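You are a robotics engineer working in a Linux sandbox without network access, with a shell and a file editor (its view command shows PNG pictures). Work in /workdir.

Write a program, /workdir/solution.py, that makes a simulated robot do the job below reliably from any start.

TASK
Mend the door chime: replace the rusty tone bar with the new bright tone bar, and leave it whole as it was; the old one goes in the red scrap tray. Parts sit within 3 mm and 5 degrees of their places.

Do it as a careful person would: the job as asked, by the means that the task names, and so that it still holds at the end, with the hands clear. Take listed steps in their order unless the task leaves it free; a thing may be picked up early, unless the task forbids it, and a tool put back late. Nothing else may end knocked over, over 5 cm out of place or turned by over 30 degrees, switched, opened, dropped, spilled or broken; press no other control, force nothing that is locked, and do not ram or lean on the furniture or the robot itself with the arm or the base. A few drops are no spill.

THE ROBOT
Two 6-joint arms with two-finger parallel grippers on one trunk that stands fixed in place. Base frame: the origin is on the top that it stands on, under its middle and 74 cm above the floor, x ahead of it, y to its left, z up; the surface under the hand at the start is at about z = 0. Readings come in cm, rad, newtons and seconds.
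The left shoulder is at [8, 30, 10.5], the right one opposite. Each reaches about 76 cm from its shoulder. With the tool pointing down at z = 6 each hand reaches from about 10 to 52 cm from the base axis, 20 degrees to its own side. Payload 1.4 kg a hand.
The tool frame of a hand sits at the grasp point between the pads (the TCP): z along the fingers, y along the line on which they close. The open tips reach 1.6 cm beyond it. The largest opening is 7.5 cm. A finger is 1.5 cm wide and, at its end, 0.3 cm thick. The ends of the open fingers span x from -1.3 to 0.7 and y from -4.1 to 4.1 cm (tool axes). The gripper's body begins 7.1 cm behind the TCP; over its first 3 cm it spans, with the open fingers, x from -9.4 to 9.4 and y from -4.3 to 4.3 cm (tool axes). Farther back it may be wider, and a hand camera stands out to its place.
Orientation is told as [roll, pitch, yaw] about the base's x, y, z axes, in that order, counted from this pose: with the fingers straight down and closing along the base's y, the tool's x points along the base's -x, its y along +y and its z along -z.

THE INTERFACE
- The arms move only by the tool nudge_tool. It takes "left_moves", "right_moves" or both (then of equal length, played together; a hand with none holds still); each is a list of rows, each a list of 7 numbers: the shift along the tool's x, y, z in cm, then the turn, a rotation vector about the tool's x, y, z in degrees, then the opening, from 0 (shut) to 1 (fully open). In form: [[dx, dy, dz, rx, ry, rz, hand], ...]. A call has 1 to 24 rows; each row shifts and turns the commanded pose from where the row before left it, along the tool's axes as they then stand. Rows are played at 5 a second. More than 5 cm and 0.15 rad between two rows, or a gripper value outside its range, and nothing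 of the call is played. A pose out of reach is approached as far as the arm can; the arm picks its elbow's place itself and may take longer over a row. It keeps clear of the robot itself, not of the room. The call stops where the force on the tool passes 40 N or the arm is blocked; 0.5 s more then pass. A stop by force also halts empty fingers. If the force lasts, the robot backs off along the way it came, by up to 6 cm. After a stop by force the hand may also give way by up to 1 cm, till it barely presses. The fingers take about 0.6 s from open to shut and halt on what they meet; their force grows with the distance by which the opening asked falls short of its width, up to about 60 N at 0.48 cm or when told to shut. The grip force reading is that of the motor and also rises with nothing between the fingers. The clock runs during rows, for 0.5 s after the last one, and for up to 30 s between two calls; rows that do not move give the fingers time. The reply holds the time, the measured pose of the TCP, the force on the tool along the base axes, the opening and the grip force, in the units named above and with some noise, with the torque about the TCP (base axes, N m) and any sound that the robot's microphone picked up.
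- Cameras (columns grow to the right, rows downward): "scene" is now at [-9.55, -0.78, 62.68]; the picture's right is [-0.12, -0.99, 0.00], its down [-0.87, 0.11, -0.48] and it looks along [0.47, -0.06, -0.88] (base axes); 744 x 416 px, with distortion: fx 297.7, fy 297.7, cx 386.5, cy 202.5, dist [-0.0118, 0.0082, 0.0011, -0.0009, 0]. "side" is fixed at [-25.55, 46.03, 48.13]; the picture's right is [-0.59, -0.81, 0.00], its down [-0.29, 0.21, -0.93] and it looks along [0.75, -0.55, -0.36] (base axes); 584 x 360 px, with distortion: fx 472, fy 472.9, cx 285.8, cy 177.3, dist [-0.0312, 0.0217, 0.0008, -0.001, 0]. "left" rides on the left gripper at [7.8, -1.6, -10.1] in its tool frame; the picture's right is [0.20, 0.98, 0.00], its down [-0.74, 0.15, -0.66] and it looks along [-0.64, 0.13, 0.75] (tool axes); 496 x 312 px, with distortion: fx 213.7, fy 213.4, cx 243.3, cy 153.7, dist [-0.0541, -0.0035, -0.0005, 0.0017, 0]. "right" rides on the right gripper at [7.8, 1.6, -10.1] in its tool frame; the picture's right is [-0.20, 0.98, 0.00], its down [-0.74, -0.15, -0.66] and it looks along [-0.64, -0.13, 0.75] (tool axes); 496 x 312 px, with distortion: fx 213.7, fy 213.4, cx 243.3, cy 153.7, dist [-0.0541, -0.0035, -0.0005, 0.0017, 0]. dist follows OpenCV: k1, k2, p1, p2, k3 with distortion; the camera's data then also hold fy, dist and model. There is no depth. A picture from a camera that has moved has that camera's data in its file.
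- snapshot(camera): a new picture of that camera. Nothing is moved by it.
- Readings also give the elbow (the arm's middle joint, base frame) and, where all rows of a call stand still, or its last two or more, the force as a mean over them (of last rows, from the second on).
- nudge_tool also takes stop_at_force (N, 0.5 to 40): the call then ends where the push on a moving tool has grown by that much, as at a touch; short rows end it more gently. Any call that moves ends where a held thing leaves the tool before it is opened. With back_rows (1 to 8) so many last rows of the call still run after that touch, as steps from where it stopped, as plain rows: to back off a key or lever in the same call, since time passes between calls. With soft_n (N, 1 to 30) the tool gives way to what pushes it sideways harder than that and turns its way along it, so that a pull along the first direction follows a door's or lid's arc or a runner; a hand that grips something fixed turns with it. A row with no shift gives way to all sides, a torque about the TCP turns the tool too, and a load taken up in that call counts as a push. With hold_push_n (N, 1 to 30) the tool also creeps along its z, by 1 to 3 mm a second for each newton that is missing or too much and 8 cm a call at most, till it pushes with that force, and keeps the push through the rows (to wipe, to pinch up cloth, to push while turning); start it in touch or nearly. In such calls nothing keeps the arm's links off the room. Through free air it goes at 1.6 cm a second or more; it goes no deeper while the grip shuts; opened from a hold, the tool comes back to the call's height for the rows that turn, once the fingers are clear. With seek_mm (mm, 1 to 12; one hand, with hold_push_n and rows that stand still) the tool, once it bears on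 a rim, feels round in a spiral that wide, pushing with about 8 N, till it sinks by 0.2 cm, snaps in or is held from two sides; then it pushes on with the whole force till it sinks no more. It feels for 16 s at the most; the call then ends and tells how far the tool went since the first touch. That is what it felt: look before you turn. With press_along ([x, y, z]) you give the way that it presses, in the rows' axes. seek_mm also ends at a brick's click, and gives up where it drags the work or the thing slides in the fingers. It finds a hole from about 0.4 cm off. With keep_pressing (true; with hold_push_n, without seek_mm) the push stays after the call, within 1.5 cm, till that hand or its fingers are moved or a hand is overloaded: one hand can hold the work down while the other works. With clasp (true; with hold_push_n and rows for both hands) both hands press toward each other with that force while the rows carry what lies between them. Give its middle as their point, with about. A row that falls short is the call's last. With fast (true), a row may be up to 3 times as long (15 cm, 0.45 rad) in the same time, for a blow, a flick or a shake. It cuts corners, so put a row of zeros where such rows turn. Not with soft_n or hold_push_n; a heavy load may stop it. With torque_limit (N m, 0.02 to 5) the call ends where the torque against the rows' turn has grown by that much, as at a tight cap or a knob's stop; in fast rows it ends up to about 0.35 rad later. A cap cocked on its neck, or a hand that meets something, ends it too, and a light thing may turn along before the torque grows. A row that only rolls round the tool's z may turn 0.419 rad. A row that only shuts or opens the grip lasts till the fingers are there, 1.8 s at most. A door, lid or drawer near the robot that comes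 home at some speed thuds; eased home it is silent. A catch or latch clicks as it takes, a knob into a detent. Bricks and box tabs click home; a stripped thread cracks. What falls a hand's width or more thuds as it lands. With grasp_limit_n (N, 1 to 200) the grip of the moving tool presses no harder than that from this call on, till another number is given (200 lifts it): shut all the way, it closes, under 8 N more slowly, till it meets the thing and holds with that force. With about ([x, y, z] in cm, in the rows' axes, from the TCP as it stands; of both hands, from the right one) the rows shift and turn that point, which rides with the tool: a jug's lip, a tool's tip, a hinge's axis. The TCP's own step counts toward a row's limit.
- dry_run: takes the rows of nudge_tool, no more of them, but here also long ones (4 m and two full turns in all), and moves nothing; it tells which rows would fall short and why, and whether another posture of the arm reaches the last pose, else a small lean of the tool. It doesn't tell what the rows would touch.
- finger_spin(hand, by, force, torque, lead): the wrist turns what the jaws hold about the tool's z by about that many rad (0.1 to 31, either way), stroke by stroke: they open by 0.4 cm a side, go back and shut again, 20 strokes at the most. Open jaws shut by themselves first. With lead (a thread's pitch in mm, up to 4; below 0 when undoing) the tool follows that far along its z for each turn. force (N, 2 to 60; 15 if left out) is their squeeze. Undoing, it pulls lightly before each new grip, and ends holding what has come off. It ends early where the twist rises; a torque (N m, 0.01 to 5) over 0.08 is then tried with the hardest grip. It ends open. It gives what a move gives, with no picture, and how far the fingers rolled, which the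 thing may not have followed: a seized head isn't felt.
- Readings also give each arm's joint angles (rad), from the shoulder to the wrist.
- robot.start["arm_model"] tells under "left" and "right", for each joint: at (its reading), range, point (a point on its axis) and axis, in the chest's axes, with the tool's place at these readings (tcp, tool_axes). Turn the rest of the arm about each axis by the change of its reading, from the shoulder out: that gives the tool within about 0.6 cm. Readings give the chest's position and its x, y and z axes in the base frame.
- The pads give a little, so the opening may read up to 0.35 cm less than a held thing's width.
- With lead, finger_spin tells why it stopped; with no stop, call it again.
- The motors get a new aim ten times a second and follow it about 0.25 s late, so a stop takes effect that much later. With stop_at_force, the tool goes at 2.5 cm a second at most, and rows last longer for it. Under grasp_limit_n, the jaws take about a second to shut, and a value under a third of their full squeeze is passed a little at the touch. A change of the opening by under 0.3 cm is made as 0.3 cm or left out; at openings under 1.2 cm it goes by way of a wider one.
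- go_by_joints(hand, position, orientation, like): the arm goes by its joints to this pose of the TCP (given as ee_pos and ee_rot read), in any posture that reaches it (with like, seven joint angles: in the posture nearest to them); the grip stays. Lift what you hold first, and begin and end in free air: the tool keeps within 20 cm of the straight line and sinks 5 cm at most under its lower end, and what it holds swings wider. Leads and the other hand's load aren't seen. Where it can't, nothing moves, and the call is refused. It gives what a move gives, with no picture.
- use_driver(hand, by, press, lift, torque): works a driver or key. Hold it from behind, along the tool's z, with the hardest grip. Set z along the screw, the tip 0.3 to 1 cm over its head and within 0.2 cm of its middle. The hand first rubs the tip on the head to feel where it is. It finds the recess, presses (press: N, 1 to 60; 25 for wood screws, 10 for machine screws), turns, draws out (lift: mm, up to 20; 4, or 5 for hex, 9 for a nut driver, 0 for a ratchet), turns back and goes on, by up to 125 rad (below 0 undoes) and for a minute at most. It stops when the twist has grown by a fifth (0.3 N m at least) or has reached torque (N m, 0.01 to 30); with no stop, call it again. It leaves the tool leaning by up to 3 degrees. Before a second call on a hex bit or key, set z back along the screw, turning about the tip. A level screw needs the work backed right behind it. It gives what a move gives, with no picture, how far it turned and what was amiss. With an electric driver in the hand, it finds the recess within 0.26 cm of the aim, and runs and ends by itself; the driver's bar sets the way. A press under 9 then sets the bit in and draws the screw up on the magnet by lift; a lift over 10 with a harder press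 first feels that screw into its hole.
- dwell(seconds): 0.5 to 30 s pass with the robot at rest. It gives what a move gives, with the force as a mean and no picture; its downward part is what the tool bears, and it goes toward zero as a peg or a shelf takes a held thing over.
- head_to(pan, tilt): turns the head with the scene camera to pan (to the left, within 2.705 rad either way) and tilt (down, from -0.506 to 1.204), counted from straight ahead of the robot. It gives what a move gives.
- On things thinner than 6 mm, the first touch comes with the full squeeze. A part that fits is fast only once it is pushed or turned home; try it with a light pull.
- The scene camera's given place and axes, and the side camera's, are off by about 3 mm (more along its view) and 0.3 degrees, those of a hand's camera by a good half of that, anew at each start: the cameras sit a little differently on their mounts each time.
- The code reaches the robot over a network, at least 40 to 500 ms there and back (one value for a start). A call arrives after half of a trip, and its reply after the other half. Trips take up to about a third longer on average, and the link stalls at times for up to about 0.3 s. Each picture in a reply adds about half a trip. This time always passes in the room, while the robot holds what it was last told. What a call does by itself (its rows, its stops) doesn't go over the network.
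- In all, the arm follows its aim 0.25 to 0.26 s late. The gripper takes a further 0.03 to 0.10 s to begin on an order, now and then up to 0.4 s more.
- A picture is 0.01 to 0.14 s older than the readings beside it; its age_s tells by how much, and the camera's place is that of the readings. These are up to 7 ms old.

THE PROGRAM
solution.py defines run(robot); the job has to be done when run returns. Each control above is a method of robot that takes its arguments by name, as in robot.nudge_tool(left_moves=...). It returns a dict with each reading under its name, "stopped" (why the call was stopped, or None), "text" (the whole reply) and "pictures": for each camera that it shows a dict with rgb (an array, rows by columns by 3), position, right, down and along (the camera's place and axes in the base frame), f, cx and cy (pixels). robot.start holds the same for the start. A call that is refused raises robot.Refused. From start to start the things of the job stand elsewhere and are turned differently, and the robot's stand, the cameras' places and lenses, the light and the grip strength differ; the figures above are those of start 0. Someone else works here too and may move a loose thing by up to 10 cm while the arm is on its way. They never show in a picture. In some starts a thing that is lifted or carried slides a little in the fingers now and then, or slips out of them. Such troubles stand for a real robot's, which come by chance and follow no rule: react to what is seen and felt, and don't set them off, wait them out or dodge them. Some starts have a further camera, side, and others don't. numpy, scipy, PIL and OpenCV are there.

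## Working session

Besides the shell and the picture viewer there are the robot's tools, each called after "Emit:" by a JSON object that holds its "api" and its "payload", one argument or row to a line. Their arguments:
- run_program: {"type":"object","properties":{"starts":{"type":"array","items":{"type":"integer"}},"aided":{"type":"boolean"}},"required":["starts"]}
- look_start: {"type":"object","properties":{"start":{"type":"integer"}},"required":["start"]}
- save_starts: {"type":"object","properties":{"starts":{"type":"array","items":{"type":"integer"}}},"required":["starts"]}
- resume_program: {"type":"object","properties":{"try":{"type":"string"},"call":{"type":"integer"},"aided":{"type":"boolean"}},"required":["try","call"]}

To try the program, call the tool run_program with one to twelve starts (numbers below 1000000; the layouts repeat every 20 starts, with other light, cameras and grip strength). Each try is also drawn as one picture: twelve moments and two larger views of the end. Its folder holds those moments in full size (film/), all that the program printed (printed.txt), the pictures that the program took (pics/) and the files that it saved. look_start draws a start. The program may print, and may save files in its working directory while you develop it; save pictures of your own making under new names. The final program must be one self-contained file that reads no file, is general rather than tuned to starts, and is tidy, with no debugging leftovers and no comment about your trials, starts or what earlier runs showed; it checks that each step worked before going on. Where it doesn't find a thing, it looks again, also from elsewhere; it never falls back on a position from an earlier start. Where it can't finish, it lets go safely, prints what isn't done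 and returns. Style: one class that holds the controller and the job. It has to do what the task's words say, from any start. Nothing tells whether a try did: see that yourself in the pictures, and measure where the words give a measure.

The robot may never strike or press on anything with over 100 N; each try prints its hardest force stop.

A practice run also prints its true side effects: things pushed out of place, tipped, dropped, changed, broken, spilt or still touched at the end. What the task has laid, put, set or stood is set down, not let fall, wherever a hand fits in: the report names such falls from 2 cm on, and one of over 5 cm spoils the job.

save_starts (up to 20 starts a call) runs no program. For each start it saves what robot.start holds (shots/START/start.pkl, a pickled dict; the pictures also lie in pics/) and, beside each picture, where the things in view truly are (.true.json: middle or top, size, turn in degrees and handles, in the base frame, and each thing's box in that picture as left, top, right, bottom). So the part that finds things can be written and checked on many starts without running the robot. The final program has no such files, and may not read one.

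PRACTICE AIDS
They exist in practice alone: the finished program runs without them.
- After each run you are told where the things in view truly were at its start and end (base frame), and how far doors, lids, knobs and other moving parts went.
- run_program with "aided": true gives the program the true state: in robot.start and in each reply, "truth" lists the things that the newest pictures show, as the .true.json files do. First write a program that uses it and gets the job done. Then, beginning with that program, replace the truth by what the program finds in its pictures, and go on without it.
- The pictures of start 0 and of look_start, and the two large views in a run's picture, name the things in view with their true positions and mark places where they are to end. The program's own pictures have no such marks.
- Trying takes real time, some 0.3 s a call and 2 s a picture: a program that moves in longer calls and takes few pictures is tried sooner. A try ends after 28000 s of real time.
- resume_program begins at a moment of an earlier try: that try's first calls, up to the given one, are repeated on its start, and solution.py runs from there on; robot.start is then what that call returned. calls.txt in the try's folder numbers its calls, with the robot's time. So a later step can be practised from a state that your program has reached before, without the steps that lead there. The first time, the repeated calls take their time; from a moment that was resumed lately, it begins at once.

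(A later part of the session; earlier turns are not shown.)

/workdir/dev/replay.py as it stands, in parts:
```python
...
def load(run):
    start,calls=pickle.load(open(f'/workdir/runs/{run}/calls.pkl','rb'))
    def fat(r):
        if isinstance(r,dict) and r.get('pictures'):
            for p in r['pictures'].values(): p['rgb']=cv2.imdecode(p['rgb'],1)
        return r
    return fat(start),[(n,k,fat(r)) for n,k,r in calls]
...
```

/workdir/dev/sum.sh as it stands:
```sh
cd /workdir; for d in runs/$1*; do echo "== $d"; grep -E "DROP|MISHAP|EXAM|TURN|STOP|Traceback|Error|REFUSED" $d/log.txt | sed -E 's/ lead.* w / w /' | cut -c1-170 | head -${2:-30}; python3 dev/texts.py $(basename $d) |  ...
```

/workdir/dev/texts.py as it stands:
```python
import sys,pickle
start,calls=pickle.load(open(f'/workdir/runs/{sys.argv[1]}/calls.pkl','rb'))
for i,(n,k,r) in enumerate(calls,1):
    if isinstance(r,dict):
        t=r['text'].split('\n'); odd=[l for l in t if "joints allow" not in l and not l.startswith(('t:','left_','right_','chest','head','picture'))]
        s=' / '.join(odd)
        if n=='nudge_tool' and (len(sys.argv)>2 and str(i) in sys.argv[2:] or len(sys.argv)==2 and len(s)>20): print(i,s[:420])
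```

Emit:
{"api": "run_program", "payload": {
  "starts": [21,23,27,31,34,40,48,52]
}}

```text
start 21: the program ran to its end; ended at 321 s after 286 calls; force stops 1, the hardest at 40 N; side effects: none; picture: runs/021_start21/film.png
truly, at the start (base frame, cm): bright tone bar middle [31.9, -38.5, 2.2], turned -90.0 degrees; chime cover middle [34.4, -13.0, 4.8], turned -90.0 degrees; red scrap tray top [32.4, 13.0, 1.5], turned -90.0 degrees; chime test plate middle [34.4, -13.0, 3.1], turned -90.0 degrees; chime repair board middle [38.4, -13.0, 1.0], turned -90.0 degrees; red scrap tray middle [32.4, 13.0, 2.7], turned -90.0 degrees; door chime leaflet middle [62.9, -10.8, 13.3], turned -92.0 degrees; orange crew t-shirt middle [44.1, -61.1, 4.6], its own corners (two of the hem, then the upper outer ends) [[48.4, -51.3, 0.2], [46.5, -54.5, 0.2], [40.1, -51.5, 3.1], [41.5, -51.6, 0.4]], the middle of its top edge [42.0, -67.0, 7.9], 12% lying open
truly, at the end (base frame, cm): bright tone bar middle [30.5, -12.9, 3.8], turned -90.0 degrees; chime cover middle [34.4, -13.0, 4.8], turned -90.0 degrees; rusty tone bar middle [32.3, 11.8, 1.8], turned -89.0 degrees; red scrap tray top [32.4, 13.0, 1.5], turned -90.0 degrees; orange crew t-shirt middle [44.1, -61.1, 4.6], its own corners (two of the hem, then the upper outer ends) [[48.4, -51.3, 0.2], [46.5, -54.5, 0.2], [40.1, -51.5, 3.1], [41.5, -51.6, 0.4]], the middle of its top edge [42.0, -67.0, 7.9], 12% lying open; red scrap tray middle [32.4, 13.0, 2.7], turned -90.0 degrees; chime test plate middle [34.4, -13.0, 3.1], turned -90.0 degrees; chime repair board middle [38.4, -13.0, 1.0], turned -90.0 degrees
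The right hand was stopped.
The chime is mended.

start 23: the program ran to its end; ended at 372 s after 285 calls; force stops 0; side effects: none; picture: runs/021_start23/film.png
truly, at the start (base frame, cm): bright tone bar middle [36.9, -38.5, 2.2], turned -90.0 degrees; chime cover middle [39.4, -13.0, 4.8], turned -90.0 degrees; red scrap tray top [37.4, 13.0, 1.5], turned -90.0 degrees; chime test plate middle [39.4, -13.0, 3.1], turned -90.0 degrees; red scrap tray middle [37.4, 13.0, 2.7], turned -90.0 degrees; chime repair board middle [43.4, -13.0, 1.0], turned -90.0 degrees; door chime leaflet middle [68.6, -12.3, 13.3], turned -90.0 degrees; orange crew t-shirt middle [49.1, -61.1, 4.6], its own corners (two of the hem, then the upper outer ends) [[53.4, -51.3, 0.2], [51.5, -54.5, 0.2], [45.1, -51.5, 3.1], [46.5, -51.6, 0.4]], the middle of its top edge [47.0, -67.0, 7.9], 12% lying open
truly, at the end (base frame, cm): brass tone bar middle [43.4, -13.0, 3.8], turned -90.0 degrees; bright tone bar middle [35.4, -13.0, 3.8], turned -90.0 degrees; rubber keeper middle [43.4, -9.0, 4.7], turned -90.0 degrees; rubber keeper middle [43.4, -17.0, 4.7], turned -90.0 degrees; rubber keeper middle [35.4, -17.0, 4.7], turned -94.0 degrees; chime cover middle [39.4, -13.0, 4.8], turned -90.0 degrees; rusty tone bar middle [37.3, 11.6, 1.8], turned -90.0 degrees; red scrap tray top [37.4, 13.0, 1.5], turned -90.0 degrees; orange crew t-shirt middle [49.1, -61.1, 4.6], its own corners (two of the hem, then the upper outer ends) [[53.4, -51.3, 0.2], [51.5, -54.5, 0.2], [45.1, -51.5, 3.1], [46.5, -51.6, 0.4]], the middle of its top edge [47.0, -67.0, 7.9], 12% lying open; red scrap tray middle [37.4, 13.0, 2.7], turned -90.0 degrees; chime test plate middle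 [39.4, -13.0, 3.1], turned -90.0 degrees; chime repair board middle [43.4, -13.0, 1.0], turned -90.0 degrees
The chime is mended.

start 27: the program ran to its end; ended at 326 s after 302 calls; force stops 0; side effects: none; picture: runs/021_start27/film.png
truly, at the start (base frame, cm): bright tone bar middle [31.9, -43.5, 2.2], turned -90.0 degrees; chime cover middle [34.4, -18.0, 4.8], turned -90.0 degrees; red scrap tray top [32.4, 8.0, 1.5], turned -90.0 degrees; chime test plate middle [34.4, -18.0, 3.1], turned -90.0 degrees; chime repair board middle [38.4, -18.0, 1.0], turned -90.0 degrees; red scrap tray middle [32.4, 8.0, 2.7], turned -90.0 degrees; door chime leaflet middle [63.4, -18.8, 13.3], turned -90.0 degrees; orange crew t-shirt middle [44.1, -66.1, 4.6], its own corners (two of the hem, then the upper outer ends) [[48.4, -56.3, 0.2], [46.5, -59.5, 0.2], [40.1, -56.5, 3.1], [41.5, -56.6, 0.4]], the middle of its top edge [42.0, -72.0, 7.9], 12% lying open; load center board middle [40.0, -18.0, -24.1], turned -90.0 degrees
truly, at the end (base frame, cm): brass tone bar middle [38.4, -18.0, 3.8], turned -90.0 degrees; bright tone bar middle [30.5, -18.0, 3.8], turned -90.0 degrees; rubber keeper middle [38.4, -14.0, 4.7], turned -90.0 degrees; rubber keeper middle [38.4, -22.0, 4.7], turned -90.0 degrees; rubber keeper middle [30.4, -22.0, 4.7], turned -102.0 degrees; chime cover middle [34.4, -18.0, 4.8], turned -90.0 degrees; rusty tone bar middle [32.3, 8.1, 1.8], turned -90.0 degrees; red scrap tray top [32.4, 8.0, 1.5], turned -90.0 degrees; chime test plate middle [34.4, -18.0, 3.1], turned -90.0 degrees; orange crew t-shirt middle [44.1, -66.1, 4.6], its own corners (two of the hem, then the upper outer ends) [[48.4, -56.3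, 0.2], [46.5, -59.5, 0.2], [40.1, -56.5, 3.1], [41.5, -56.6, 0.4]], the middle of its top edge [42.0, -72.0, 7.9], 12% lying open; chime repair board middle [38.4, -18.0, 1.0], turned -90.0 degrees; red scrap tray middle [32.4, 8.0, 2.7], turned -90.0 degrees; door chime leaflet middle [63.4, -18.8, 13.3], turned -90.0 degrees
The keeper is no longer in its place.
The chime is mended.

start 31: the program ran to its end; ended at 330 s after 276 calls; force stops 0; side effects: none; picture: runs/021_start31/film.png
truly, at the start (base frame, cm): bright tone bar middle [31.9, -43.5, 2.2], turned -90.0 degrees; chime cover middle [34.4, -18.0, 4.8], turned -90.0 degrees; red scrap tray top [32.4, 8.0, 1.5], turned -90.0 degrees; chime test plate middle [34.4, -18.0, 3.1], turned -90.0 degrees; chime repair board middle [38.4, -18.0, 1.0], turned -90.0 degrees; red scrap tray middle [32.4, 8.0, 2.7], turned -90.0 degrees; door chime leaflet middle [62.7, -16.0, 13.3], turned -89.0 degrees; orange crew t-shirt middle [44.1, -66.1, 4.6], its own corners (two of the hem, then the upper outer ends) [[48.4, -56.3, 0.2], [46.5, -59.5, 0.2], [40.1, -56.5, 3.1], [41.5, -56.6, 0.4]], the middle of its top edge [42.0, -72.0, 7.9], 12% lying open
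truly, at the end (base frame, cm): brass tone bar middle [38.4, -18.0, 3.8], turned -90.0 degrees; bright tone bar middle [30.4, -17.9, 3.8], turned -89.0 degrees; rubber keeper middle [38.4, -14.0, 4.7], turned -90.0 degrees; rubber keeper middle [38.4, -22.0, 4.7], turned -90.0 degrees; rubber keeper middle [30.4, -22.0, 4.7], turned -97.0 degrees; chime cover middle [34.4, -18.0, 4.8], turned -90.0 degrees; rusty tone bar middle [32.4, 8.1, 1.8], turned -90.0 degrees; red scrap tray top [32.4, 8.0, 1.5], turned -90.0 degrees; chime test plate middle [34.4, -18.0, 3.1], turned -90.0 degrees; orange crew t-shirt middle [44.1, -66.1, 4.6], its own corners (two of the hem, then the upper outer ends) [[48.4, -56.3, 0.2], [46.5, -59.5, 0.2], [40.1, -56.5, 3.1], [41.5, -56.6, 0.4]], the middle of its top edge [42.0, -72.0, 7.9], 12% lying open; chime repair board middle [38.4, -18.0, 1.0], turned -90.0 degrees; red scrap tray middle [32.4, 8.0, 2.7], turned -90.0 degrees; door chime leaflet middle [62.7, -16.0, 13.3], turned -89.0 degrees
The chime is mended.

start 34: the program ran to its end; ended at 336 s after 313 calls; force stops 0; side effects: none; picture: runs/021_start34/film.png
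truly, at the start (base frame, cm): bright tone bar middle [36.9, -33.5, 2.2], turned -90.0 degrees; chime cover middle [39.4, -8.0, 4.8], turned -90.0 degrees; red scrap tray top [37.4, 18.0, 1.5], turned -90.0 degrees; red scrap tray middle [37.4, 18.0, 2.7], turned -90.0 degrees; chime test plate middle [39.4, -8.0, 3.1], turned -90.0 degrees; chime repair board middle [43.4, -8.0, 1.0], turned -90.0 degrees; orange crew t-shirt middle [49.1, -56.1, 4.6], its own corners (two of the hem, then the upper outer ends) [[53.4, -46.3, 0.2], [51.5, -49.5, 0.2], [45.1, -46.5, 3.1], [46.5, -46.6, 0.4]], the middle of its top edge [47.0, -62.0, 7.9], 12% lying open; door chime leaflet middle [67.3, -8.0, 13.3], turned -90.0 degrees
truly, at the end (base frame, cm): brass tone bar middle [43.4, -8.0, 3.8], turned -90.0 degrees; bright tone bar middle [35.5, -8.0, 3.8], turned -90.0 degrees; rubber keeper middle [43.4, -4.0, 4.7], turned -90.0 degrees; rubber keeper middle [35.4, -4.0, 4.7], turned -91.0 degrees; chime cover middle [39.4, -8.0, 4.8], turned -90.0 degrees; rusty tone bar middle [37.3, 18.5, 1.8], turned -90.0 degrees; red scrap tray top [37.4, 18.0, 1.5], turned -90.0 degrees; orange crew t-shirt middle [49.1, -56.1, 4.6], its own corners (two of the hem, then the upper outer ends) [[53.4, -46.3, 0.2], [51.5, -49.5, 0.2], [45.1, -46.5, 3.1], [46.5, -46.6, 0.4]], the middle of its top edge [47.0, -62.0, 7.9], 12% lying open; red scrap tray middle [37.4, 18.0, 2.7], turned -90.0 degrees; chime test plate middle [39.4, -8.0, 3.1], turned -90.0 degrees; chime repair board middle [43.4, -8.0, 1.0], turned -90.0 degrees
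The chime is mended.

start 40: the program ran to its end; ended at 471 s after 321 calls; force stops 0; side effects: none; picture: runs/021_start40/film.png
truly, at the start (base frame, cm): bright tone bar middle [36.9, -38.5, 2.2], turned -90.0 degrees; chime cover middle [39.4, -13.0, 4.8], turned -90.0 degrees; red scrap tray top [37.4, 13.0, 1.5], turned -90.0 degrees; chime test plate middle [39.4, -13.0, 3.1], turned -90.0 degrees; red scrap tray middle [37.4, 13.0, 2.7], turned -90.0 degrees; chime repair board middle [43.4, -13.0, 1.0], turned -90.0 degrees; door chime leaflet middle [67.9, -13.4, 13.3], turned -88.0 degrees; orange crew t-shirt middle [49.1, -61.1, 4.6], its own corners (two of the hem, then the upper outer ends) [[53.4, -51.3, 0.2], [51.5, -54.5, 0.2], [45.1, -51.5, 3.1], [46.5, -51.6, 0.4]], the middle of its top edge [47.0, -67.0, 7.9], 12% lying open
truly, at the end (base frame, cm): brass tone bar middle [43.4, -13.0, 3.8], turned -90.0 degrees; bright tone bar middle [35.4, -13.0, 3.8], turned -90.0 degrees; rubber keeper middle [43.4, -9.0, 4.7], turned -90.0 degrees; rubber keeper middle [43.4, -17.0, 4.7], turned -90.0 degrees; rubber keeper middle [35.4, -17.0, 4.7], turned -94.0 degrees; chime cover middle [39.4, -13.0, 4.8], turned -90.0 degrees; rusty tone bar middle [37.2, 11.6, 1.8], turned -90.0 degrees; red scrap tray top [37.4, 13.0, 1.5], turned -90.0 degrees; orange crew t-shirt middle [49.1, -61.1, 4.6], its own corners (two of the hem, then the upper outer ends) [[53.4, -51.3, 0.2], [51.5, -54.5, 0.2], [45.1, -51.5, 3.1], [46.5, -51.6, 0.4]], the middle of its top edge [47.0, -67.0, 7.9], 12% lying open; red scrap tray middle [37.4, 13.0, 2.7], turned -90.0 degrees; chime test plate middle [39.4, -13.0, 3.1], turned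 -90.0 degrees; chime repair board middle [43.4, -13.0, 1.0], turned -90.0 degrees
The chime is mended.

start 48: the program ran to its end; ended at 353 s after 325 calls; force stops 0; side effects: none; picture: runs/021_start48/film.png
truly, at the start (base frame, cm): bright tone bar middle [36.9, -28.5, 2.2], turned -90.0 degrees; chime cover middle [39.4, -3.0, 4.8], turned -90.0 degrees; red scrap tray top [37.4, 23.0, 1.5], turned -90.0 degrees; red scrap tray middle [37.4, 23.0, 2.7], turned -90.0 degrees; orange crew t-shirt middle [49.1, -51.1, 4.6], its own corners (two of the hem, then the upper outer ends) [[53.4, -41.3, 0.2], [51.5, -44.5, 0.2], [45.1, -41.5, 3.1], [46.5, -41.6, 0.4]], the middle of its top edge [47.0, -57.0, 7.9], 12% lying open; chime test plate middle [39.4, -3.0, 3.1], turned -90.0 degrees; chime repair board middle [43.4, -3.0, 1.0], turned -90.0 degrees; door chime leaflet middle [67.7, -1.0, 13.3], turned -89.0 degrees
truly, at the end (base frame, cm): bright tone bar middle [35.4, -3.0, 3.8], turned -90.0 degrees; rubber keeper middle [35.4, 1.0, 4.7], turned -86.0 degrees; chime cover middle [39.4, -3.0, 4.8], turned -90.0 degrees; rusty tone bar middle [36.7, 21.5, 1.8], turned -90.0 degrees; red scrap tray top [37.4, 23.0, 1.5], turned -90.0 degrees; orange crew t-shirt middle [49.1, -51.1, 4.6], its own corners (two of the hem, then the upper outer ends) [[53.4, -41.3, 0.2], [51.5, -44.5, 0.2], [45.1, -41.5, 3.1], [46.5, -41.6, 0.4]], the middle of its top edge [47.0, -57.0, 7.9], 12% lying open; red scrap tray middle [37.4, 23.0, 2.7], turned -90.0 degrees; chime test plate middle [39.4, -3.0, 3.1], turned -90.0 degrees; chime repair board middle [43.4, -3.0, 1.0], turned -90.0 degrees
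The chime is mended.

start 52: the program ran to its end; ended at 370 s after 271 calls; force stops 0; side effects: none; picture: runs/021_start52/film.png
truly, at the start (base frame, cm): bright tone bar middle [36.9, -33.5, 2.2], turned -90.0 degrees; chime cover middle [39.4, -8.0, 4.8], turned -90.0 degrees; red scrap tray top [37.4, 18.0, 1.5], turned -90.0 degrees; red scrap tray middle [37.4, 18.0, 2.7], turned -90.0 degrees; chime test plate middle [39.4, -8.0, 3.1], turned -90.0 degrees; chime repair board middle [43.4, -8.0, 1.0], turned -90.0 degrees; white move-in carton middle [39.0, 34.0, -14.6], turned -90.0 degrees; white move-in carton left wall middle [39.0, 37.5, -14.0], turned to 2.0 degrees (shut 90.0, open 0.0); white move-in carton front top flap middle [47.9, 34.0, -14.6], turned to 0.0 degrees (shut 90.0, open 0.0); white move-in carton left top flap middle [47.5, 37.5, -14.0], turned to 0.0 degrees (shut 90.0, open 0.0); white move-in carton left bottom flap middle [30.5, 37.5, -14.0], turned to 0.0 degrees (shut 90.0, open 0.0); orange crew t-shirt middle [49.1, -56.1, 4.6], its own corners (two of the hem, then the upper outer ends) [[53.4, -46.3, 0.2], [51.5, -49.5, 0.2], [45.1, -46.5, 3.1], [46.5, -46.6, 0.4]], the middle of its top edge [47.0, -62.0, 7.9], 12% lying open; door chime leaflet middle [67.3, -8.0, 13.3], turned -90.0 degrees; load center board middle [45.0, -8.0, -24.1], turned -90.0 degrees
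truly, at the end (base frame, cm): brass tone bar middle [43.4, -8.0, 3.8], turned -90.0 degrees; bright tone bar middle [35.5, -7.9, 3.8], turned -90.0 degrees; rubber keeper middle [43.4, -4.0, 4.7], turned -90.0 degrees; rubber keeper middle [35.4, -4.0, 4.7], turned -95.0 degrees; rubber keeper middle [35.4, -12.0, 4.7], turned -91.0 degrees; chime cover middle [39.4, -8.0, 4.8], turned -90.0 degrees; rusty tone bar middle [37.2, 16.7, 1.8], turned -90.0 degrees; red scrap tray top [37.4, 18.0, 1.5], turned -90.0 degrees; orange crew t-shirt middle [49.1, -56.1, 4.6], its own corners (two of the hem, then the upper outer ends) [[53.4, -46.3, 0.2], [51.5, -49.5, 0.2], [45.1, -46.5, 3.1], [46.5, -46.6, 0.4]], the middle of its top edge [47.0, -62.0, 7.9], 12% lying open; red scrap tray middle [37.4, 18.0, 2.7], turned -90.0 degrees; white move-in carton left bottom flap middle [30.5, 37.5, -14.0], turned to 0.0 degrees (shut 90.0, open 0.0); white move-in carton left wall middle [39.0, 37.5, -14.0], turned to 2.0 degrees (shut 90.0, open 0.0); white move-in carton middle [39.0, 34.0, -14.6], turned -90.0 degrees; white move-in carton left top flap middle [47.5, 37.5, -14.0], turned to 0.0 degrees (shut 90.0, open 0.0); white move-in carton front top flap middle [47.9, 34.0, -14.6], turned to 0.0 degrees (shut 90.0, open 0.0); chime test plate middle [39.4, -8.0, 3.1], turned -90.0 degrees
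truly, parts that move: white move-in carton left wall turns from 90 (shut) to 0 (open) degrees: 2 at the start, 2 to 2 on the way, 2 at the end; white move-in carton front top flap turns from 90 (shut) to 0 (open) degrees: 0 at the start, 0 to 0 on the way, 0 at the end; white move-in carton left top flap turns from 90 (shut) to 0 (open) degrees: 0 at the start, 0 to 0 on the way, 0 at the end; white move-in carton left bottom flap turns from 90 (shut) to 0 (open) degrees: 0 at the start, 0 to 0 on the way, 0 at the end
The chime is mended.
```

```bash
cd /workdir; sh dev/sum.sh 021; n=$(grep STOP runs/021_start21/log.txt | awk '{print $1}'); awk -v n=$n '$1>=n-22 && $1<=n+12' runs/021_start21/log.txt | grep -v " see " | cut -c1-190
```

```text
== runs/021_start21
 38   STOP stopped in row 1 (right hand): the force on the tool passed its limit at 40 N (the readings are from after the stop); the commande
 38  49.6 MISHAP the right hand was stopped
175 203.4 EXAMINED [  1.38 -20.46   1.98] [ 0. -0.  1.] [[1.0, 0.29], [1.0, 0.08], [1.0, 0.11]]
== runs/021_start23
== runs/021_start27
170 202.5 MISHAP the keeper is no longer in its place
== runs/021_start31
== runs/021_start34
== runs/021_start40
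== runs/021_start48
== runs/021_start52
 16  24.4 move r tip [-0.16 -0.13 7.23] lead [0.12 -0.01 0.39] F [-1.0 0.6 -2.4] w 3.55 thing [-0.19 -0.05 2.80][-0.4 0.4 0.3] off [-0.08 -0.01 -0.60]
 17  28.7 move r tip [-17.64 6.76 4.91] lead [-0.05 -0.14 0.11] F [0.6 0.5 -2.3] w 3.55 thing [-17.66 6.86 0.47][-0.3 0.2 0.2] off [0.14 0.15 -0.23]
 18  28.7 look right sc 0.87 sup 86 x [0.06 -0.25 0.17][0.0 0.1 -0.0] g [0.7 0.7 0.7]
 19  30.1 sink r tip [-17.92 6.69 4.63] lead [0.06 -0.12 0.15] F [0.2 1.2 -0.5] w 3.55 thing [-17.92 6.79 0.22][0.1 0.3 0.1] off [-0.11 0.05 1.22]
 20  30.9 sink r tip [-17.86 6.72 4.41] lead [0.09 -0.18 -0.04] F [-1.1 0.1 1.5] w 3.55 thing [-17.86 6.82 0.01][0.1 0.3 -0.0] off [-0.05 0.07 1.01]
 21  31.8 sink r tip [-17.80 6.70 4.40] lead [0.08 -0.21 -0.42] F [1.0 2.1 4.7] w 3.55 thing [-17.78 6.81 -0.01][0.2 0.0 -0.1] off [-0.00 0.05 0.99]
 22  32.7 sink r tip [-17.81 6.73 4.39] lead [0.09 -0.27 -0.79] F [0.8 1.0 7.4] w 3.55 thing [-17.78 6.87 -0.02][0.5 -0.1 -0.0] off [-0.01 0.07 0.98]
 23  33.5 sink r tip [-17.77 6.70 4.37] lead [0.07 -0.28 -1.17] F [0.0 1.8 10.3] w 3.55 thing [-17.75 6.84 -0.04][0.6 -0.1 -0.0] off [0.02 0.04 0.96]
 26  37.3 move r tip [-17.68 6.68 7.14] lead [0.11 0.01 0.34] F [-0.2 -0.7 -1.1] w 4.75 off [-0.06 0.00 -0.46]
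 27  37.3 look right sc 0.88 sup 93 x [0.07 -0.07 0.06][0.0 -0.0 0.0] g [0.7 0.7 0.7]
 28  40.2 move r tip [-4.13 3.70 7.75] lead [0.13 0.25 -0.01] F [-0.4 0.4 -0.1] w 3.25 off [-0.14 -0.29 -0.22]
 29  40.2 look right sc 0.90 sup 188 x [-0.07 -0.07 0.05][-0.1 -0.2 0.1] g [0.8 0.8 0.8]
 30  42.0 move r tip [-3.82 3.87 5.91] lead [-0.05 0.09 -0.22] F [-0.1 0.2 0.5] w 3.25 off [0.16 -0.12 0.04]
 31  42.0 look right sc 0.92 sup 197 x [-0.05 -0.11 0.05][-0.0 -0.0 0.0] g [0.8 0.8 0.8]
 33  44.6 settled r tip [-3.98 4.01 5.75] lead [-0.02 0.10 0.11] F [0.7 0.1 1.2] w 2.66 off [0.02 0.01 -0.12]
 34  45.6 sink r tip [-3.97 4.16 5.42] lead [-0.02 -0.04 -0.14] F [1.2 0.0 -1.0] w 2.66 off [0.03 0.15 1.04]
 35  46.7 sink r tip [-3.98 3.99 4.80] lead [-0.01 0.03 -0.14] F [0.6 0.6 0.3] w 2.66 off [0.02 -0.01 0.43]
 36  47.6 sink r tip [-3.98 3.98 4.47] lead [-0.02 0.05 -0.14] F [-0.1 0.0 1.2] w 2.66 off [0.02 -0.03 0.10]
 37  48.4 sink r tip [-3.91 4.07 4.32] lead [-0.10 -0.02 -0.14] F [-0.6 -0.5 0.2] w 2.66 off [0.09 0.07 -0.05]
 38   STOP stopped in row 1 (right hand): the force on the tool passed its limit at 40 N (the readings are from after the stop); the commande
 38   HEARD pop
 38  49.6 MISHAP the right hand was stopped
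 40  52.1 move r tip [-3.98 4.07 7.98] lead [0.03 -0.03 0.29] F [-0.5 -0.5 -0.4] w 2.61 off [0.06 -0.01 -0.47]
 41  54.5 move r tip [-3.83 3.92 7.63] lead [-0.06 -0.03 0.03] F [-0.2 -0.4 0.6] w 3.21 off [0.15 -0.06 -0.33]
 42  54.5 look right sc 0.91 sup 203 x [0.02 0.05 0.01][0.2 -0.2 0.0] g [0.9 0.8 0.9]
 43  56.3 move r tip [-3.70 3.94 5.72] lead [-0.19 -0.09 -0.19] F [-0.4 0.3 -0.2] w 3.21 off [0.28 -0.04 -0.14]
 44  56.3 look right sc 0.81 sup 198 x [0.01 0.02 -0.01][0.1 -0.1 0.0] g [0.8 0.7 0.8]
 47  59.3 settled r tip [-4.04 3.98 5.83] lead [-0.06 -0.00 0.38] F [-0.7 0.1 -0.4] w 2.71 off [-0.04 -0.02 -0.04]
 48  60.4 sink r tip [-3.95 4.08 5.61] lead [-0.12 -0.07 0.02] F [0.6 0.0 -0.2] w 2.71 off [0.05 0.07 1.24]
 49  61.4 sink r tip [-3.96 4.02 5.12] lead [-0.14 -0.06 -0.09] F [0.2 -0.6 0.4] w 2.71 off [0.04 0.01 0.75]
 50  62.5 sink r tip [-3.91 4.08 4.56] lead [-0.20 -0.11 -0.12] F [-0.2 0.2 0.0] w 2.71 off [0.08 0.06 0.19]
```

```bash
cd /workdir; python3 - <<'E'
import pickle
st,calls=pickle.load(open('runs/021_start21/calls.pkl','rb'))
for i in (37,38,39):
    n,k,r=calls[i-1]; print(i,n,k); print(r['text'][:1200])
E
awk '$1>=50 && $1<=75' runs/021_start21/log.txt | cut -c1-190;  awk '$1>=160 && $1<=177' runs/021_start21/log.txt | grep -v " see "| cut -c1-190
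```

```text
37 nudge_tool {'right_moves': [[0.024734983131708077, 0.0007918425216608682, 0.14961433847531858, 3.992754859754094e-16, -1.0837219976445045e-15, -9.668527762132988e-17, 0.36000000000000004]]}
t: 48.4
left_ee_pos: [31.0, 42.99, 13.93]
left_ee_rot: [-0.003, -0.173, -1.567]
left_contact_force: [0.2, 0.9, -0.3]
left_torque: [0.03, -0.01, -0.01]
left_width: 7.5
left_finger_force: 0.0
left_joint angles: [-0.429, 0.037, 0.0, 1.712, 1.468, 1.415, -2.004]
left_elbow: [8.7, 31.2, 36.9]
right_ee_pos: [31.26, -10.35, 5.26]
right_ee_rot: [0.07, -0.288, 1.588]
right_contact_force: [-0.6, -0.5, 0.2]
right_torque: [0.03, 0.0, -0.03]
right_width: 2.66
right_finger_force: 0.1
right_joint angles: [0.628, 0.209, 0.0, 1.864, 0.958, 1.295, -0.956]
right_elbow: [12.08, -25.59, 36.3]
right joints allow a turn about the tool's z of: [3.142, -1.047]
chest position: [-0.01, -0.01, 10.49]
chest axes: [[1.0, 0.0, 0.0], [0.0, 1.0, 0.0], [0.0, 0.0, 1.0]]
head pan, tilt: [-0.044, 0.991]
38 nudge_tool {'right_moves': [[-3.552713678800501e-15, 3.552713678800501e-15, -3.552713678800501e-15, 3.992754859754094e-16, -1.0837219976445045e-15, -9.668527762132988e-17, 0.0]], 'grasp_limit_n': 200}
t: 49.6
left_ee_pos: [31.01, 43.01, 13.93]
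left_ee_rot: [-0.003, -0.173, -1.567]
left_contact_force: [0.4, 0.6, -0.5]
left_mean force: [0.11, -0.11, 0.01]
left_torque: [-0.01, 0.02, -0.02]
left_width: 7.5
left_finger_force: 0.0
left_joint angles: [-0.431, 0.037, 0.0, 1.712, 1.466, 1.415, -2.004]
left_elbow: [8.7, 31.2, 36.9]
right_ee_pos: [31.1, -10.33, 5.39]
right_ee_rot: [0.07, -0.292, 1.588]
right_contact_force: [-0.6, -0.7, -0.5]
right_mean force: [1.02, 0.46, 1.74]
right_torque: [0.04, -0.01, -0.01]
right_width: 1.48
right_finger_force: 53.8
right_joint angles: [0.63, 0.202, 0.0, 1.868, 0.96, 1.293, -0.953]
right_elbow: [11.92, -25.7, 36.4]
right joints allow a turn about the tool's z of: [3.142, -1.047]
chest position: [-0.01, -0.01, 10.49]
chest axes: [[1.0, 0.0, 0.0], [0.0, 1.0, 0.0], [0.0, 0.0, 1.0]]
head pan, tilt: [-0.044, 0.991]
heard: pop
stops so far: 1, the hardest at 40 N
stopped in row 1 (right hand): the force on the tool passed its limit at 40 N (the readings are from after the stop); the commanded pose is now the measured one
39 nudge_tool {'right_moves': [[1.7763568394002505e-15, 0.0, -3.552713678800501e-15, 0.0, 1.4481851737088233e-15, -3.8331354696375426e-16, 0.34400000000000003]], 'grasp_limit_n': 200}
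t: 50.7
left_ee_pos: [31.0, 43.0, 13.93]
left_ee_rot: [-0.003, -0.173, -1.567]
left_contact_force: [-0.6, 0.4, 0.3]
left_mean force: [0.11, -0.33, -0.18]
left_torque: [0.04, -0.02, -0.02]
left_width: 7.5
left_finger_force: 0.1
left_joint angles: [-0.431, 0.037, 0.0, 1.712, 1.468, 1.415, -2.004]
left_elbow: [8.7, 31.2, 36.9]
right_ee_pos: [31.13, -10.33, 5.39]
right_ee_rot: [0.07, -0.292, 1.587]
right_contact_force: [0.3, 0.1, -1.2]
right_mean force: [0.03, 0.18, 0.06]
right_torque: [0.04, 0.0, -0.03]
right_width: 2.61
right_finger_force: 0.1
right_joint angles: [0.628, 0.202, 0.0, 1.868, 0.958, 1.293, -0.953]
right_elbow: [11.92, -25.7, 36.4]
right joints allow a turn about the tool's z of: [3.142, -1.047]
chest position: [-0.01, -0.01, 10.49]
chest axes: [[1.0, 0.0, 0.0], [0.0, 1.0, 0.0], [0.0, 0.0, 1.0]]
head pan, tilt: [-0.044, 0.991]
stops so far: 1, the hardest at 40 N
 50  62.5 sink r tip [-3.91 4.08 4.56] lead [-0.20 -0.11 -0.12] F [-0.2 0.2 0.0] w 2.71 off [0.08 0.06 0.19]
 51  63.4 sink r tip [-4.02 3.98 4.33] lead [-0.15 -0.06 -0.05] F [-1.7 -1.0 -0.1] w 2.71 off [-0.02 -0.04 -0.05]
 52  64.4 gripped r tip [-4.08 3.92 4.28] lead [-0.09 -0.01 -0.01] F [-1.9 -0.1 0.0] w 1.45 
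 53  64.4 look right sc 0.77 sup 166 x [-0.02 0.02 -0.00][0.0 -0.1 0.0] g [0.8 0.8 0.8]
 54  66.1 pull r tip [-4.10 3.98 4.75] lead [-0.07 -0.07 0.20] F [-0.9 -2.0 -1.0] w 1.45 -1.0 0.3
 55  67.3 pull r tip [-4.09 3.92 5.36] lead [-0.06 -0.04 0.31] F [-0.4 -0.3 0.2] w 1.45 0.2 0.0
 56  68.2 move r tip [-3.91 3.87 5.57] lead [-0.01 -0.07 0.13] F [-0.8 -0.2 -0.5] w 1.45 thing [-3.93 3.90 5.20][-0.3 -0.6 30.3] off [0.13 -0.05 -0.45]
 57  70.5 move r tip [0.19 8.06 3.57] lead [-0.07 -0.05 -0.17] F [-0.5 -1.0 0.3] w 1.47 thing [0.19 8.10 3.20][-0.1 -0.7 0.9] off [0.17 -0.00 0.00]
 58  70.5 look right sc 0.85 sup 146 x [-0.15 -0.06 0.01][-0.1 -0.0 -0.0] g [0.7 0.6 0.7]
 58  70.5 see keeper sc 0.51 sup 5 at [0.20 7.93 3.21][-0.1 -0.9 0.9] x [0.01 0.00 0.10][-0.0 -0.0 -0.0]
 59  71.8 sink r tip [0.04 8.03 3.13] lead [-0.06 -0.02 -0.16] F [-0.3 -0.1 -0.1] w 1.45 thing [0.05 8.07 2.76][0.0 -0.7 0.7] off [0.03 -0.03 1.26]
 60  72.6 sink r tip [0.08 8.07 3.00] lead [-0.11 -0.03 -0.43] F [0.9 0.9 2.9] w 1.47 thing [0.08 8.11 2.63][-0.0 -0.7 0.7] off [0.06 0.01 1.13]
 61  73.4 sink r tip [0.08 8.08 2.99] lead [-0.15 -0.04 -0.82] F [0.3 -0.8 6.2] w 1.47 thing [0.08 8.12 2.63][-0.0 -0.7 0.7] off [0.06 0.02 1.13]
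 62  74.3 sink r tip [0.08 8.09 3.00] lead [-0.19 -0.05 -1.21] F [0.6 -1.5 8.9] w 1.47 thing [0.09 8.13 2.63][0.1 -0.8 0.6] off [0.06 0.02 1.13]
 65  78.1 move r tip [0.30 8.13 5.61] lead [0.01 -0.02 0.33] F [-1.0 -1.0 -0.7] w 2.67 off [0.08 -0.00 -0.53]
 66  78.1 look right sc 0.89 sup 142 x [-0.10 -0.02 0.00][-0.1 -0.0 -0.0] g [0.7 0.7 0.7]
 66  78.1 see keeper sc 0.93 sup 37 at [0.21 8.04 2.50][0.0 -0.0 0.6] x [0.12 -0.08 -0.00][0.0 -0.0 -0.0]
 67  80.9 move r tip [-3.58 -3.87 7.62] lead [-0.34 -0.16 0.16] F [1.2 0.7 -0.1] w 3.17 off [0.40 0.15 -0.35]
 68  80.9 look right sc 0.88 sup 171 x [0.07 -0.04 0.05][-0.1 0.1 0.1] g [0.7 0.7 0.7]
 69  82.7 move r tip [-3.71 -4.15 5.78] lead [-0.18 -0.02 -0.18] F [-0.5 0.6 1.2] w 3.17 off [0.27 -0.13 -0.08]
 70  82.7 look right sc 0.90 sup 162 x [-0.03 0.02 0.04][-0.1 0.1 0.1] g [0.7 0.7 0.7]
 73  86.0 settled r tip [-4.03 -3.96 5.92] lead [-0.04 0.02 0.25] F [-1.3 -0.8 -0.6] w 2.67 off [-0.02 0.04 0.04]
 74  87.1 sink r tip [-4.05 -3.80 5.59] lead [-0.01 -0.14 -0.01] F [1.6 -0.4 0.0] w 2.67 off [-0.05 0.20 1.22]
 75  88.2 sink r tip [-4.00 -3.92 5.11] lead [-0.01 -0.17 -0.13] F [0.1 -0.5 0.1] w 2.67 off [-0.00 0.08 0.74]
160 176.8 look right sc 0.99 sup 112 x [0.04 -0.01 -0.01][-0.0 0.0 0.0] g [0.8 0.8 0.8]
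162 179.5 move r tip [-3.92 -0.10 5.48] lead [0.05 -0.04 0.36] F [-0.1 0.1 -0.1] w 3.31 off [0.08 -0.07 -0.56]
163 179.5 look right sc 1.00 sup 120 x [0.00 0.01 -0.01][-0.0 0.1 0.0] g [0.7 0.7 0.7]
164 182.6 move r tip [-6.22 -16.54 4.90] lead [-0.21 -0.10 0.04] F [-0.7 -0.1 0.3] w 3.31 off [0.24 -0.03 -0.25]
165 182.6 look right sc 1.00 sup 24 x [-0.00 0.05 0.00][-0.0 0.0 -0.0] g [0.6 0.6 0.6]
166 184.6 move r tip [-6.33 -13.67 6.93] lead [0.03 0.01 0.14] F [-1.0 -0.4 0.0] w 7.50 off [0.12 -0.17 -0.27]
167 184.6 look right sc 1.00 sup 42 x [-0.02 0.13 0.04][-0.1 -0.0 -0.1] g [0.7 0.6 0.7]
168 188.1 move r tip [-6.53 -19.61 10.62] lead [0.05 -0.04 0.16] F [-1.0 0.5 -0.7] w 7.50 off [-0.04 -0.11 -0.38]
169 188.1 look right sc 0.99 sup 32 x [0.01 0.09 -0.00][-0.1 0.0 -0.0] g [0.7 0.7 0.8]
170 192.1 move r tip [1.10 -17.83 6.91] lead [0.27 0.04 0.10] F [-0.6 0.2 -0.5] w 7.50 off [-0.24 -0.17 -0.30]
171 192.1 look right sc 0.98 sup 31 x [-0.01 -0.00 0.04][0.1 0.1 -0.1] g [0.7 0.7 0.7]
172 198.1 move r tip [-1.51 -20.32 7.14] lead [-0.10 -0.08 0.02] F [1.5 -0.1 1.0] w 7.50 off [0.12 0.13 -0.05]
173 198.1 look right sc 0.99 sup 61 x [0.00 -0.12 0.03][0.1 0.1 0.0] g [0.8 0.8 0.9]
174 203.4 move r tip [1.26 -23.39 6.96] lead [0.05 -0.11 -0.04] F [-0.8 -0.1 -0.5] w 7.50 off [-0.11 0.09 -0.23]
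175 203.4 look right sc 0.86 sup 86 x [0.05 0.05 0.05][-0.1 0.1 0.0] g [0.7 0.7 0.8]
175 203.4 EXAMINED [  1.38 -20.46   1.98] [ 0. -0.  1.] [[1.0, 0.29], [1.0, 0.08], [1.0, 0.11]]
176 207.7 move r tip [1.38 -20.52 4.82] lead [-0.04 -0.08 0.05] F [1.1 -0.5 -0.7] w 3.19 off [0.01 -0.06 -0.33]
177 207.7 look right sc 0.89 sup 27 x [0.01 -0.07 0.05][0.0 0.0 0.0] g [0.7 0.7 0.8]
```

```bash
cd /workdir; grep -B1 -A1 "gripped" runs/021_start*/log.txt | grep gripped | awk '{print $1,$2,$3,$5,$6,$7,$8,$9,$10,$11,$12,$13,$14,$15,$16,$17,$18,$19}' | grep "w 1\.[2-6]" | sed 's/runs.021_start//; s/.log.txt//' | head -40
```

```text
21: 52 64.4 r tip [-4.08 3.92 4.28] lead [-0.09 -0.01 -0.01] F [-1.9 -0.1 0.0] w 1.45
21: 77 90.3 r tip [-4.04 -4.06 4.37] lead [0.03 -0.10 0.01] F [-0.3 1.5 -0.5] w 1.48
21:184 215.0 gripped tip [1.37 -20.47 1.37] lead [-0.07 0.06 -0.15] F [0.4 0.6 0.6] w 1.32 
21:222 252.6 gripped tip [0.11 8.02 2.83] lead [-0.14 0.12 -0.27] F [-0.8 -1.3 0.7] w 1.35 
23: 35 49.9 r tip [-3.98 3.98 4.39] lead [0.00 -0.10 -0.11] F [0.0 1.0 0.1] w 1.50
23: 80 113.6 r tip [-4.05 -3.96 4.21] lead [0.02 -0.04 -0.08] F [0.3 0.7 2.8] w 1.50
23:176 242.6 gripped tip [-6.42 -16.53 1.46] lead [0.00 -0.11 -0.01] F [-0.8 -0.2 -0.3] w 1.36 
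23:211 283.1 gripped tip [0.02 8.33 2.80] lead [-0.03 -0.10 -0.23] F [2.0 1.9 1.8] w 1.36 
27: 34 42.9 r tip [-3.98 4.00 4.38] lead [-0.01 0.04 -0.14] F [-1.0 -0.5 0.7] w 1.50
27: 77 96.0 r tip [-4.09 -3.97 4.20] lead [0.06 0.01 -0.10] F [0.1 -0.3 0.6] w 1.50
27:181 213.2 gripped tip [-6.50 -16.63 1.37] lead [-0.16 0.08 -0.12] F [-0.6 0.5 0.5] w 1.31 
27:238 263.4 gripped tip [0.12 8.17 2.83] lead [-0.11 -0.06 -0.54] F [1.7 0.8 1.1] w 1.34 
31: 33 45.8 r tip [-4.06 3.99 4.40] lead [0.01 0.12 -0.19] F [-1.6 -0.9 -0.1] w 1.49
31: 72 100.8 r tip [-4.06 -4.07 4.36] lead [0.09 0.17 -0.06] F [-0.5 0.4 0.5] w 1.49
31:174 225.8 gripped tip [-6.35 -16.61 1.37] lead [0.10 0.17 0.01] F [-0.8 -0.4 0.5] w 1.35 
31:216 265.1 gripped tip [-0.00 8.09 2.86] lead [0.09 0.17 -0.10] F [-0.5 0.0 0.7] w 1.32 
34: 32 40.5 r tip [-4.04 4.02 4.43] lead [0.03 0.00 -0.32] F [1.1 -0.3 1.7] w 1.50
34: 74 93.2 r tip [-4.05 -4.05 4.20] lead [-0.06 0.04 -0.13] F [1.3 0.0 0.6] w 1.50
34:175 211.5 gripped tip [-6.40 -16.68 1.29] lead [-0.04 0.15 -0.11] F [1.2 -0.5 -0.3] w 1.36 
34:229 257.8 gripped tip [0.20 8.31 2.86] lead [0.01 0.05 -0.48] F [2.5 2.2 2.2] w 1.36 
40: 35 56.9 r tip [-3.98 4.02 4.40] lead [-0.10 0.02 -0.23] F [-0.2 0.6 1.4] w 1.49
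40: 79 129.2 r tip [-4.05 -4.01 4.40] lead [-0.02 0.07 -0.21] F [-0.4 -1.6 1.0] w 1.49
40:188 292.7 gripped tip [-6.56 -16.55 1.32] lead [0.13 0.21 -0.03] F [0.3 -0.1 -0.2] w 1.39 
40:240 360.1 gripped tip [0.16 8.05 2.88] lead [-0.07 0.21 -0.12] F [2.5 2.8 2.0] w 1.36 
48: 40 47.7 r tip [-4.08 4.04 4.29] lead [-0.07 0.07 -0.26] F [1.3 1.3 3.1] w 1.49
48: 91 109.9 r tip [-4.08 -3.94 4.24] lead [-0.08 0.15 -0.04] F [0.9 -0.2 1.7] w 1.49
48:182 216.7 gripped tip [-6.48 -16.75 1.35] lead [-0.12 0.19 0.10] F [0.8 1.3 0.1] w 1.38 
48:243 270.6 gripped tip [0.26 8.23 2.99] lead [0.02 0.02 0.10] F [0.4 0.6 -0.4] w 1.38 
52: 33 51.9 r tip [-4.13 4.04 4.33] lead [-0.02 0.03 -0.21] F [1.2 0.4 2.4] w 1.48
52: 77 119.8 r tip [-4.13 -4.01 4.23] lead [0.08 0.14 -0.17] F [-1.3 -0.4 1.3] w 1.48
52:155 223.4 gripped tip [-6.24 -16.76 1.42] lead [-0.12 -0.04 0.03] F [0.2 -0.9 -0.9] w 1.41 
52:189 264.8 gripped tip [0.21 8.23 2.99] lead [-0.11 0.09 0.06] F [-1.4 -1.3 -0.2] w 1.37 
```

```bash
cd /workdir; awk '$1>=164 && $1<=182' runs/021_start27/log.txt | cut -c1-170; for s in 23 31 34 40 48 52; do echo $s $(grep -c " look " runs/021_start$s/log.txt) $(grep -c "look scene" runs/021_start$s/log.txt); done; grep -h "MISHAP.*slipped" runs/0[01]*/log.txt | wc -l; grep -l "slipped" runs/0*/printed.txt; grep -l DROP runs/0*/log.txt
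```

```text
165 198.1 move r tip [-4.15 -0.10 5.44] lead [0.20 0.12 0.20] F [0.5 0.8 -0.2] w 3.30 off [-0.18 -0.14 -0.25]
166 198.1 look right sc 0.99 sup 118 x [0.02 -0.01 0.01][-0.1 0.0 -0.0] g [0.9 0.9 0.9]
166 198.1 see bright bar sc 0.99 sup 69 at [-3.98 0.02 3.67][-0.1 -0.0 -0.0] x [0.02 0.02 0.07][-0.1 -0.0 -0.0]
167 201.0 move r tip [-6.39 -16.34 5.28] lead [-0.13 -0.11 -0.16] F [0.7 0.7 -1.0] w 3.30 off [0.12 0.08 0.13]
168 201.0 look right sc 1.00 sup 26 x [0.00 0.08 0.02][-0.1 0.1 -0.0] g [0.9 0.9 0.9]
168 201.0 see keeper sc 0.95 sup 38 at [-6.44 -16.58 1.20][0.0 -0.0 0.0] x [0.07 -0.18 0.00][0.0 -0.0 0.0]
169 202.5 move r tip [-6.33 -16.69 3.46] lead [-0.19 0.07 -0.43] F [0.4 -0.2 0.5] w 3.30 off [0.11 -0.09 0.41]
170 202.5 look right sc 1.00 sup 24 x [0.00 -0.00 -0.03][0.0 0.0 0.0] g [0.8 0.8 0.8]
170 202.5 see keeper sc 0.83 sup 33 at [-6.42 -16.55 1.20][0.0 -0.0 -0.0] x [0.01 0.03 0.00][0.0 -0.0 -0.0]
170 202.5 MISHAP the keeper is no longer in its place
172 205.2 move r tip [-6.58 -16.65 7.24] lead [0.12 -0.03 0.04] F [1.1 0.6 -1.5] w 4.42 off [-0.15 -0.00 -0.04]
173 206.2 move r tip [-6.45 -16.63 5.70] lead [-0.00 0.01 -0.56] F [0.1 -0.2 0.5] w 3.20 off [-0.02 -0.04 0.56]
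174 206.2 look right sc 1.00 sup 27 x [0.00 0.01 -0.01][-0.0 0.1 -0.0] g [0.9 0.8 0.9]
174 206.2 see keeper sc 0.95 sup 36 at [-6.41 -16.54 1.20][0.0 -0.0 -0.0] x [0.02 0.04 0.00][0.0 -0.0 -0.0]
175 207.7 move r tip [-6.31 -16.64 3.53] lead [-0.13 0.06 -0.48] F [1.5 0.0 0.2] w 3.20 off [0.09 -0.09 0.49]
176 207.7 look right sc 1.00 sup 24 x [0.00 0.04 0.00][-0.0 0.1 -0.0] g [0.9 0.9 0.9]
176 207.7 see keeper sc 0.85 sup 34 at [-6.43 -16.57 1.20][0.0 -0.0 -0.0] x [-0.01 -0.03 0.00][0.0 -0.0 -0.0]
177 209.2 settled r tip [-6.35 -16.57 2.98] lead [-0.20 0.04 -0.37] F [0.7 -1.0 1.0] w 2.72 off [0.08 0.01 -0.07]
178 210.1 sink r tip [-6.36 -16.56 2.34] lead [-0.24 0.02 -0.33] F [0.3 -0.3 0.0] w 2.72 off [0.07 0.02 0.79]
179 211.1 sink r tip [-6.41 -16.59 1.63] lead [-0.24 0.04 -0.22] F [1.2 0.2 0.5] w 2.72 off [0.02 -0.01 0.08]
180 211.8 sink r tip [-6.42 -16.61 1.50] lead [-0.24 0.07 -0.24] F [0.5 -0.1 0.9] w 2.72 off [0.01 -0.03 -0.05]
181 213.2 gripped r tip [-6.50 -16.63 1.37] lead [-0.16 0.08 -0.12] F [-0.6 0.5 0.5] w 1.31 
182 213.2 look right sc 0.99 sup 30 x [0.00 -0.00 -0.02][-0.0 0.0 -0.0] g [0.9 0.8 0.9]
182 213.2 see keeper sc 1.00 sup 4 at [-6.46 -16.45 1.21][0.0 -0.0 -0.0] x [-0.03 0.12 0.00][0.0 0.0 0.0]
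23 56 0
31 57 0
34 61 0
40 58 0
48 60 1
52 56 0
14
runs/010_start26/printed.txt
runs/011_start28/printed.txt
runs/012_start20/printed.txt
runs/012_start26/printed.txt
runs/012_start27/printed.txt
runs/018_start28/printed.txt
runs/019_start26/printed.txt
runs/019_start28/printed.txt
runs/020_start26/printed.txt
runs/020_start28/printed.txt
runs/018_start28/log.txt
runs/019_start26/log.txt
runs/019_start28/log.txt
runs/020_start26/log.txt
runs/020_start28/log.txt
```

```bash
cd /workdir; for r in 010_start26 011_start28 012_start20 012_start26 012_start27; do echo "== $r"; grep -B4 "MISHAP.*slipped" runs/$r/log.txt | grep -v " see \| look " | cut -c1-180 | head -8; done
```

```text
== 010_start26
 96  98.2 pull r tip [-4.15 0.01 3.91] lead [0.28 0.05 0.42] F [0.2 0.4 -1.5] w 2.11 thing [-4.15 -0.04 4.23][-0.2 0.3 -0.0] 
 97  99.4 pull r tip [-4.05 -0.03 4.59] lead [0.18 0.09 0.34] F [-1.6 -0.3 -2.0] w 2.11 thing [-4.05 -0.08 4.91][-0.2 0.3 -0.1] 
 98 100.3 move r tip [-4.29 -0.07 4.92] lead [0.28 0.11 0.41] F [-0.2 -0.3 -1.7] w 2.11 thing [-4.28 -0.12 5.23][-0.3 0.4 -0.0] off [-0.28 -0.12 -0.42]
 99   STOP stopped in row 7 (right hand): the held thing left the tool; the commanded pose is now the measured one
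 99 102.2 MISHAP the rusty bar slipped out of the fingers
== 011_start28
104 113.3 pull l tip [-4.01 0.13 3.40] lead [0.10 -0.08 0.32] F [-1.4 0.9 -1.5] w 2.11 thing [-4.01 0.09 3.90][0.1 -0.0 0.1] 
105 114.4 pull l tip [-4.11 0.03 4.22] lead [0.22 0.02 0.11] F [-2.6 3.3 -1.2] w 2.11 thing [-4.11 -0.01 4.72][0.1 0.1 -0.0] 
106 115.6 move l tip [-4.12 0.16 4.87] lead [0.05 -0.11 0.28] F [-2.1 3.4 -1.0] w 2.11 thing [-4.11 0.12 5.37][0.2 0.3 0.2] off [-0.04 0.11 -0.28]
107   STOP stopped in row 11 (left hand): the held thing left the tool; the commanded pose is now the measured one
107 118.4 MISHAP the rusty bar slipped out of the fingers
== 012_start20
429 421.4 gripped r tip [-17.64 8.78 6.56] lead [-0.01 -0.17 -0.31] F [-0.6 0.2 1.0] w 3.54 
431   STOP stopped in row 18 (right hand): the held thing left the tool; the commanded pose is now the measured one
431 426.2 MISHAP the cover slipped out of the fingers
== 012_start26
 91  94.8 pull r tip [-4.19 -0.09 3.94] lead [0.11 0.07 0.36] F [0.0 -0.3 -0.6] w 2.11 thing [-4.18 -0.03 4.25][-0.1 0.5 0.1] 
 92  96.1 pull r tip [-4.21 -0.13 4.50] lead [0.13 0.12 0.40] F [-0.1 -0.5 -1.1] w 2.11 thing [-4.21 -0.07 4.81][-0.1 0.5 -0.1] 
 93  96.9 move r tip [-4.19 -0.11 5.02] lead [0.14 0.04 0.31] F [-0.6 0.1 -1.2] w 2.11 thing [-4.19 -0.05 5.33][-0.3 0.5 -0.1] off [-0.15 -0.04 -0.32]
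 94   STOP stopped in row 11 (right hand): the held thing left the tool; the commanded pose is now the measured one
 94  99.7 MISHAP the rusty bar slipped out of the fingers
--
131 144.1 gripped r tip [-2.60 -25.52 1.68] lead [-0.08 0.09 -0.16] F [0.6 -0.7 1.4] w 2.11 
133   STOP stopped in row 6 (right hand): the held thing left the tool; the commanded pose is now the measured one
== 012_start27
114 116.8 gripped r tip [-2.55 -25.43 1.72] lead [-0.17 -0.24 -0.23] F [-0.4 0.1 1.0] w 2.11 
116   STOP stopped in row 7 (right hand): the held thing left the tool; the commanded pose is now the measured one
116 118.9 MISHAP the bright bar slipped out of the fingers
```

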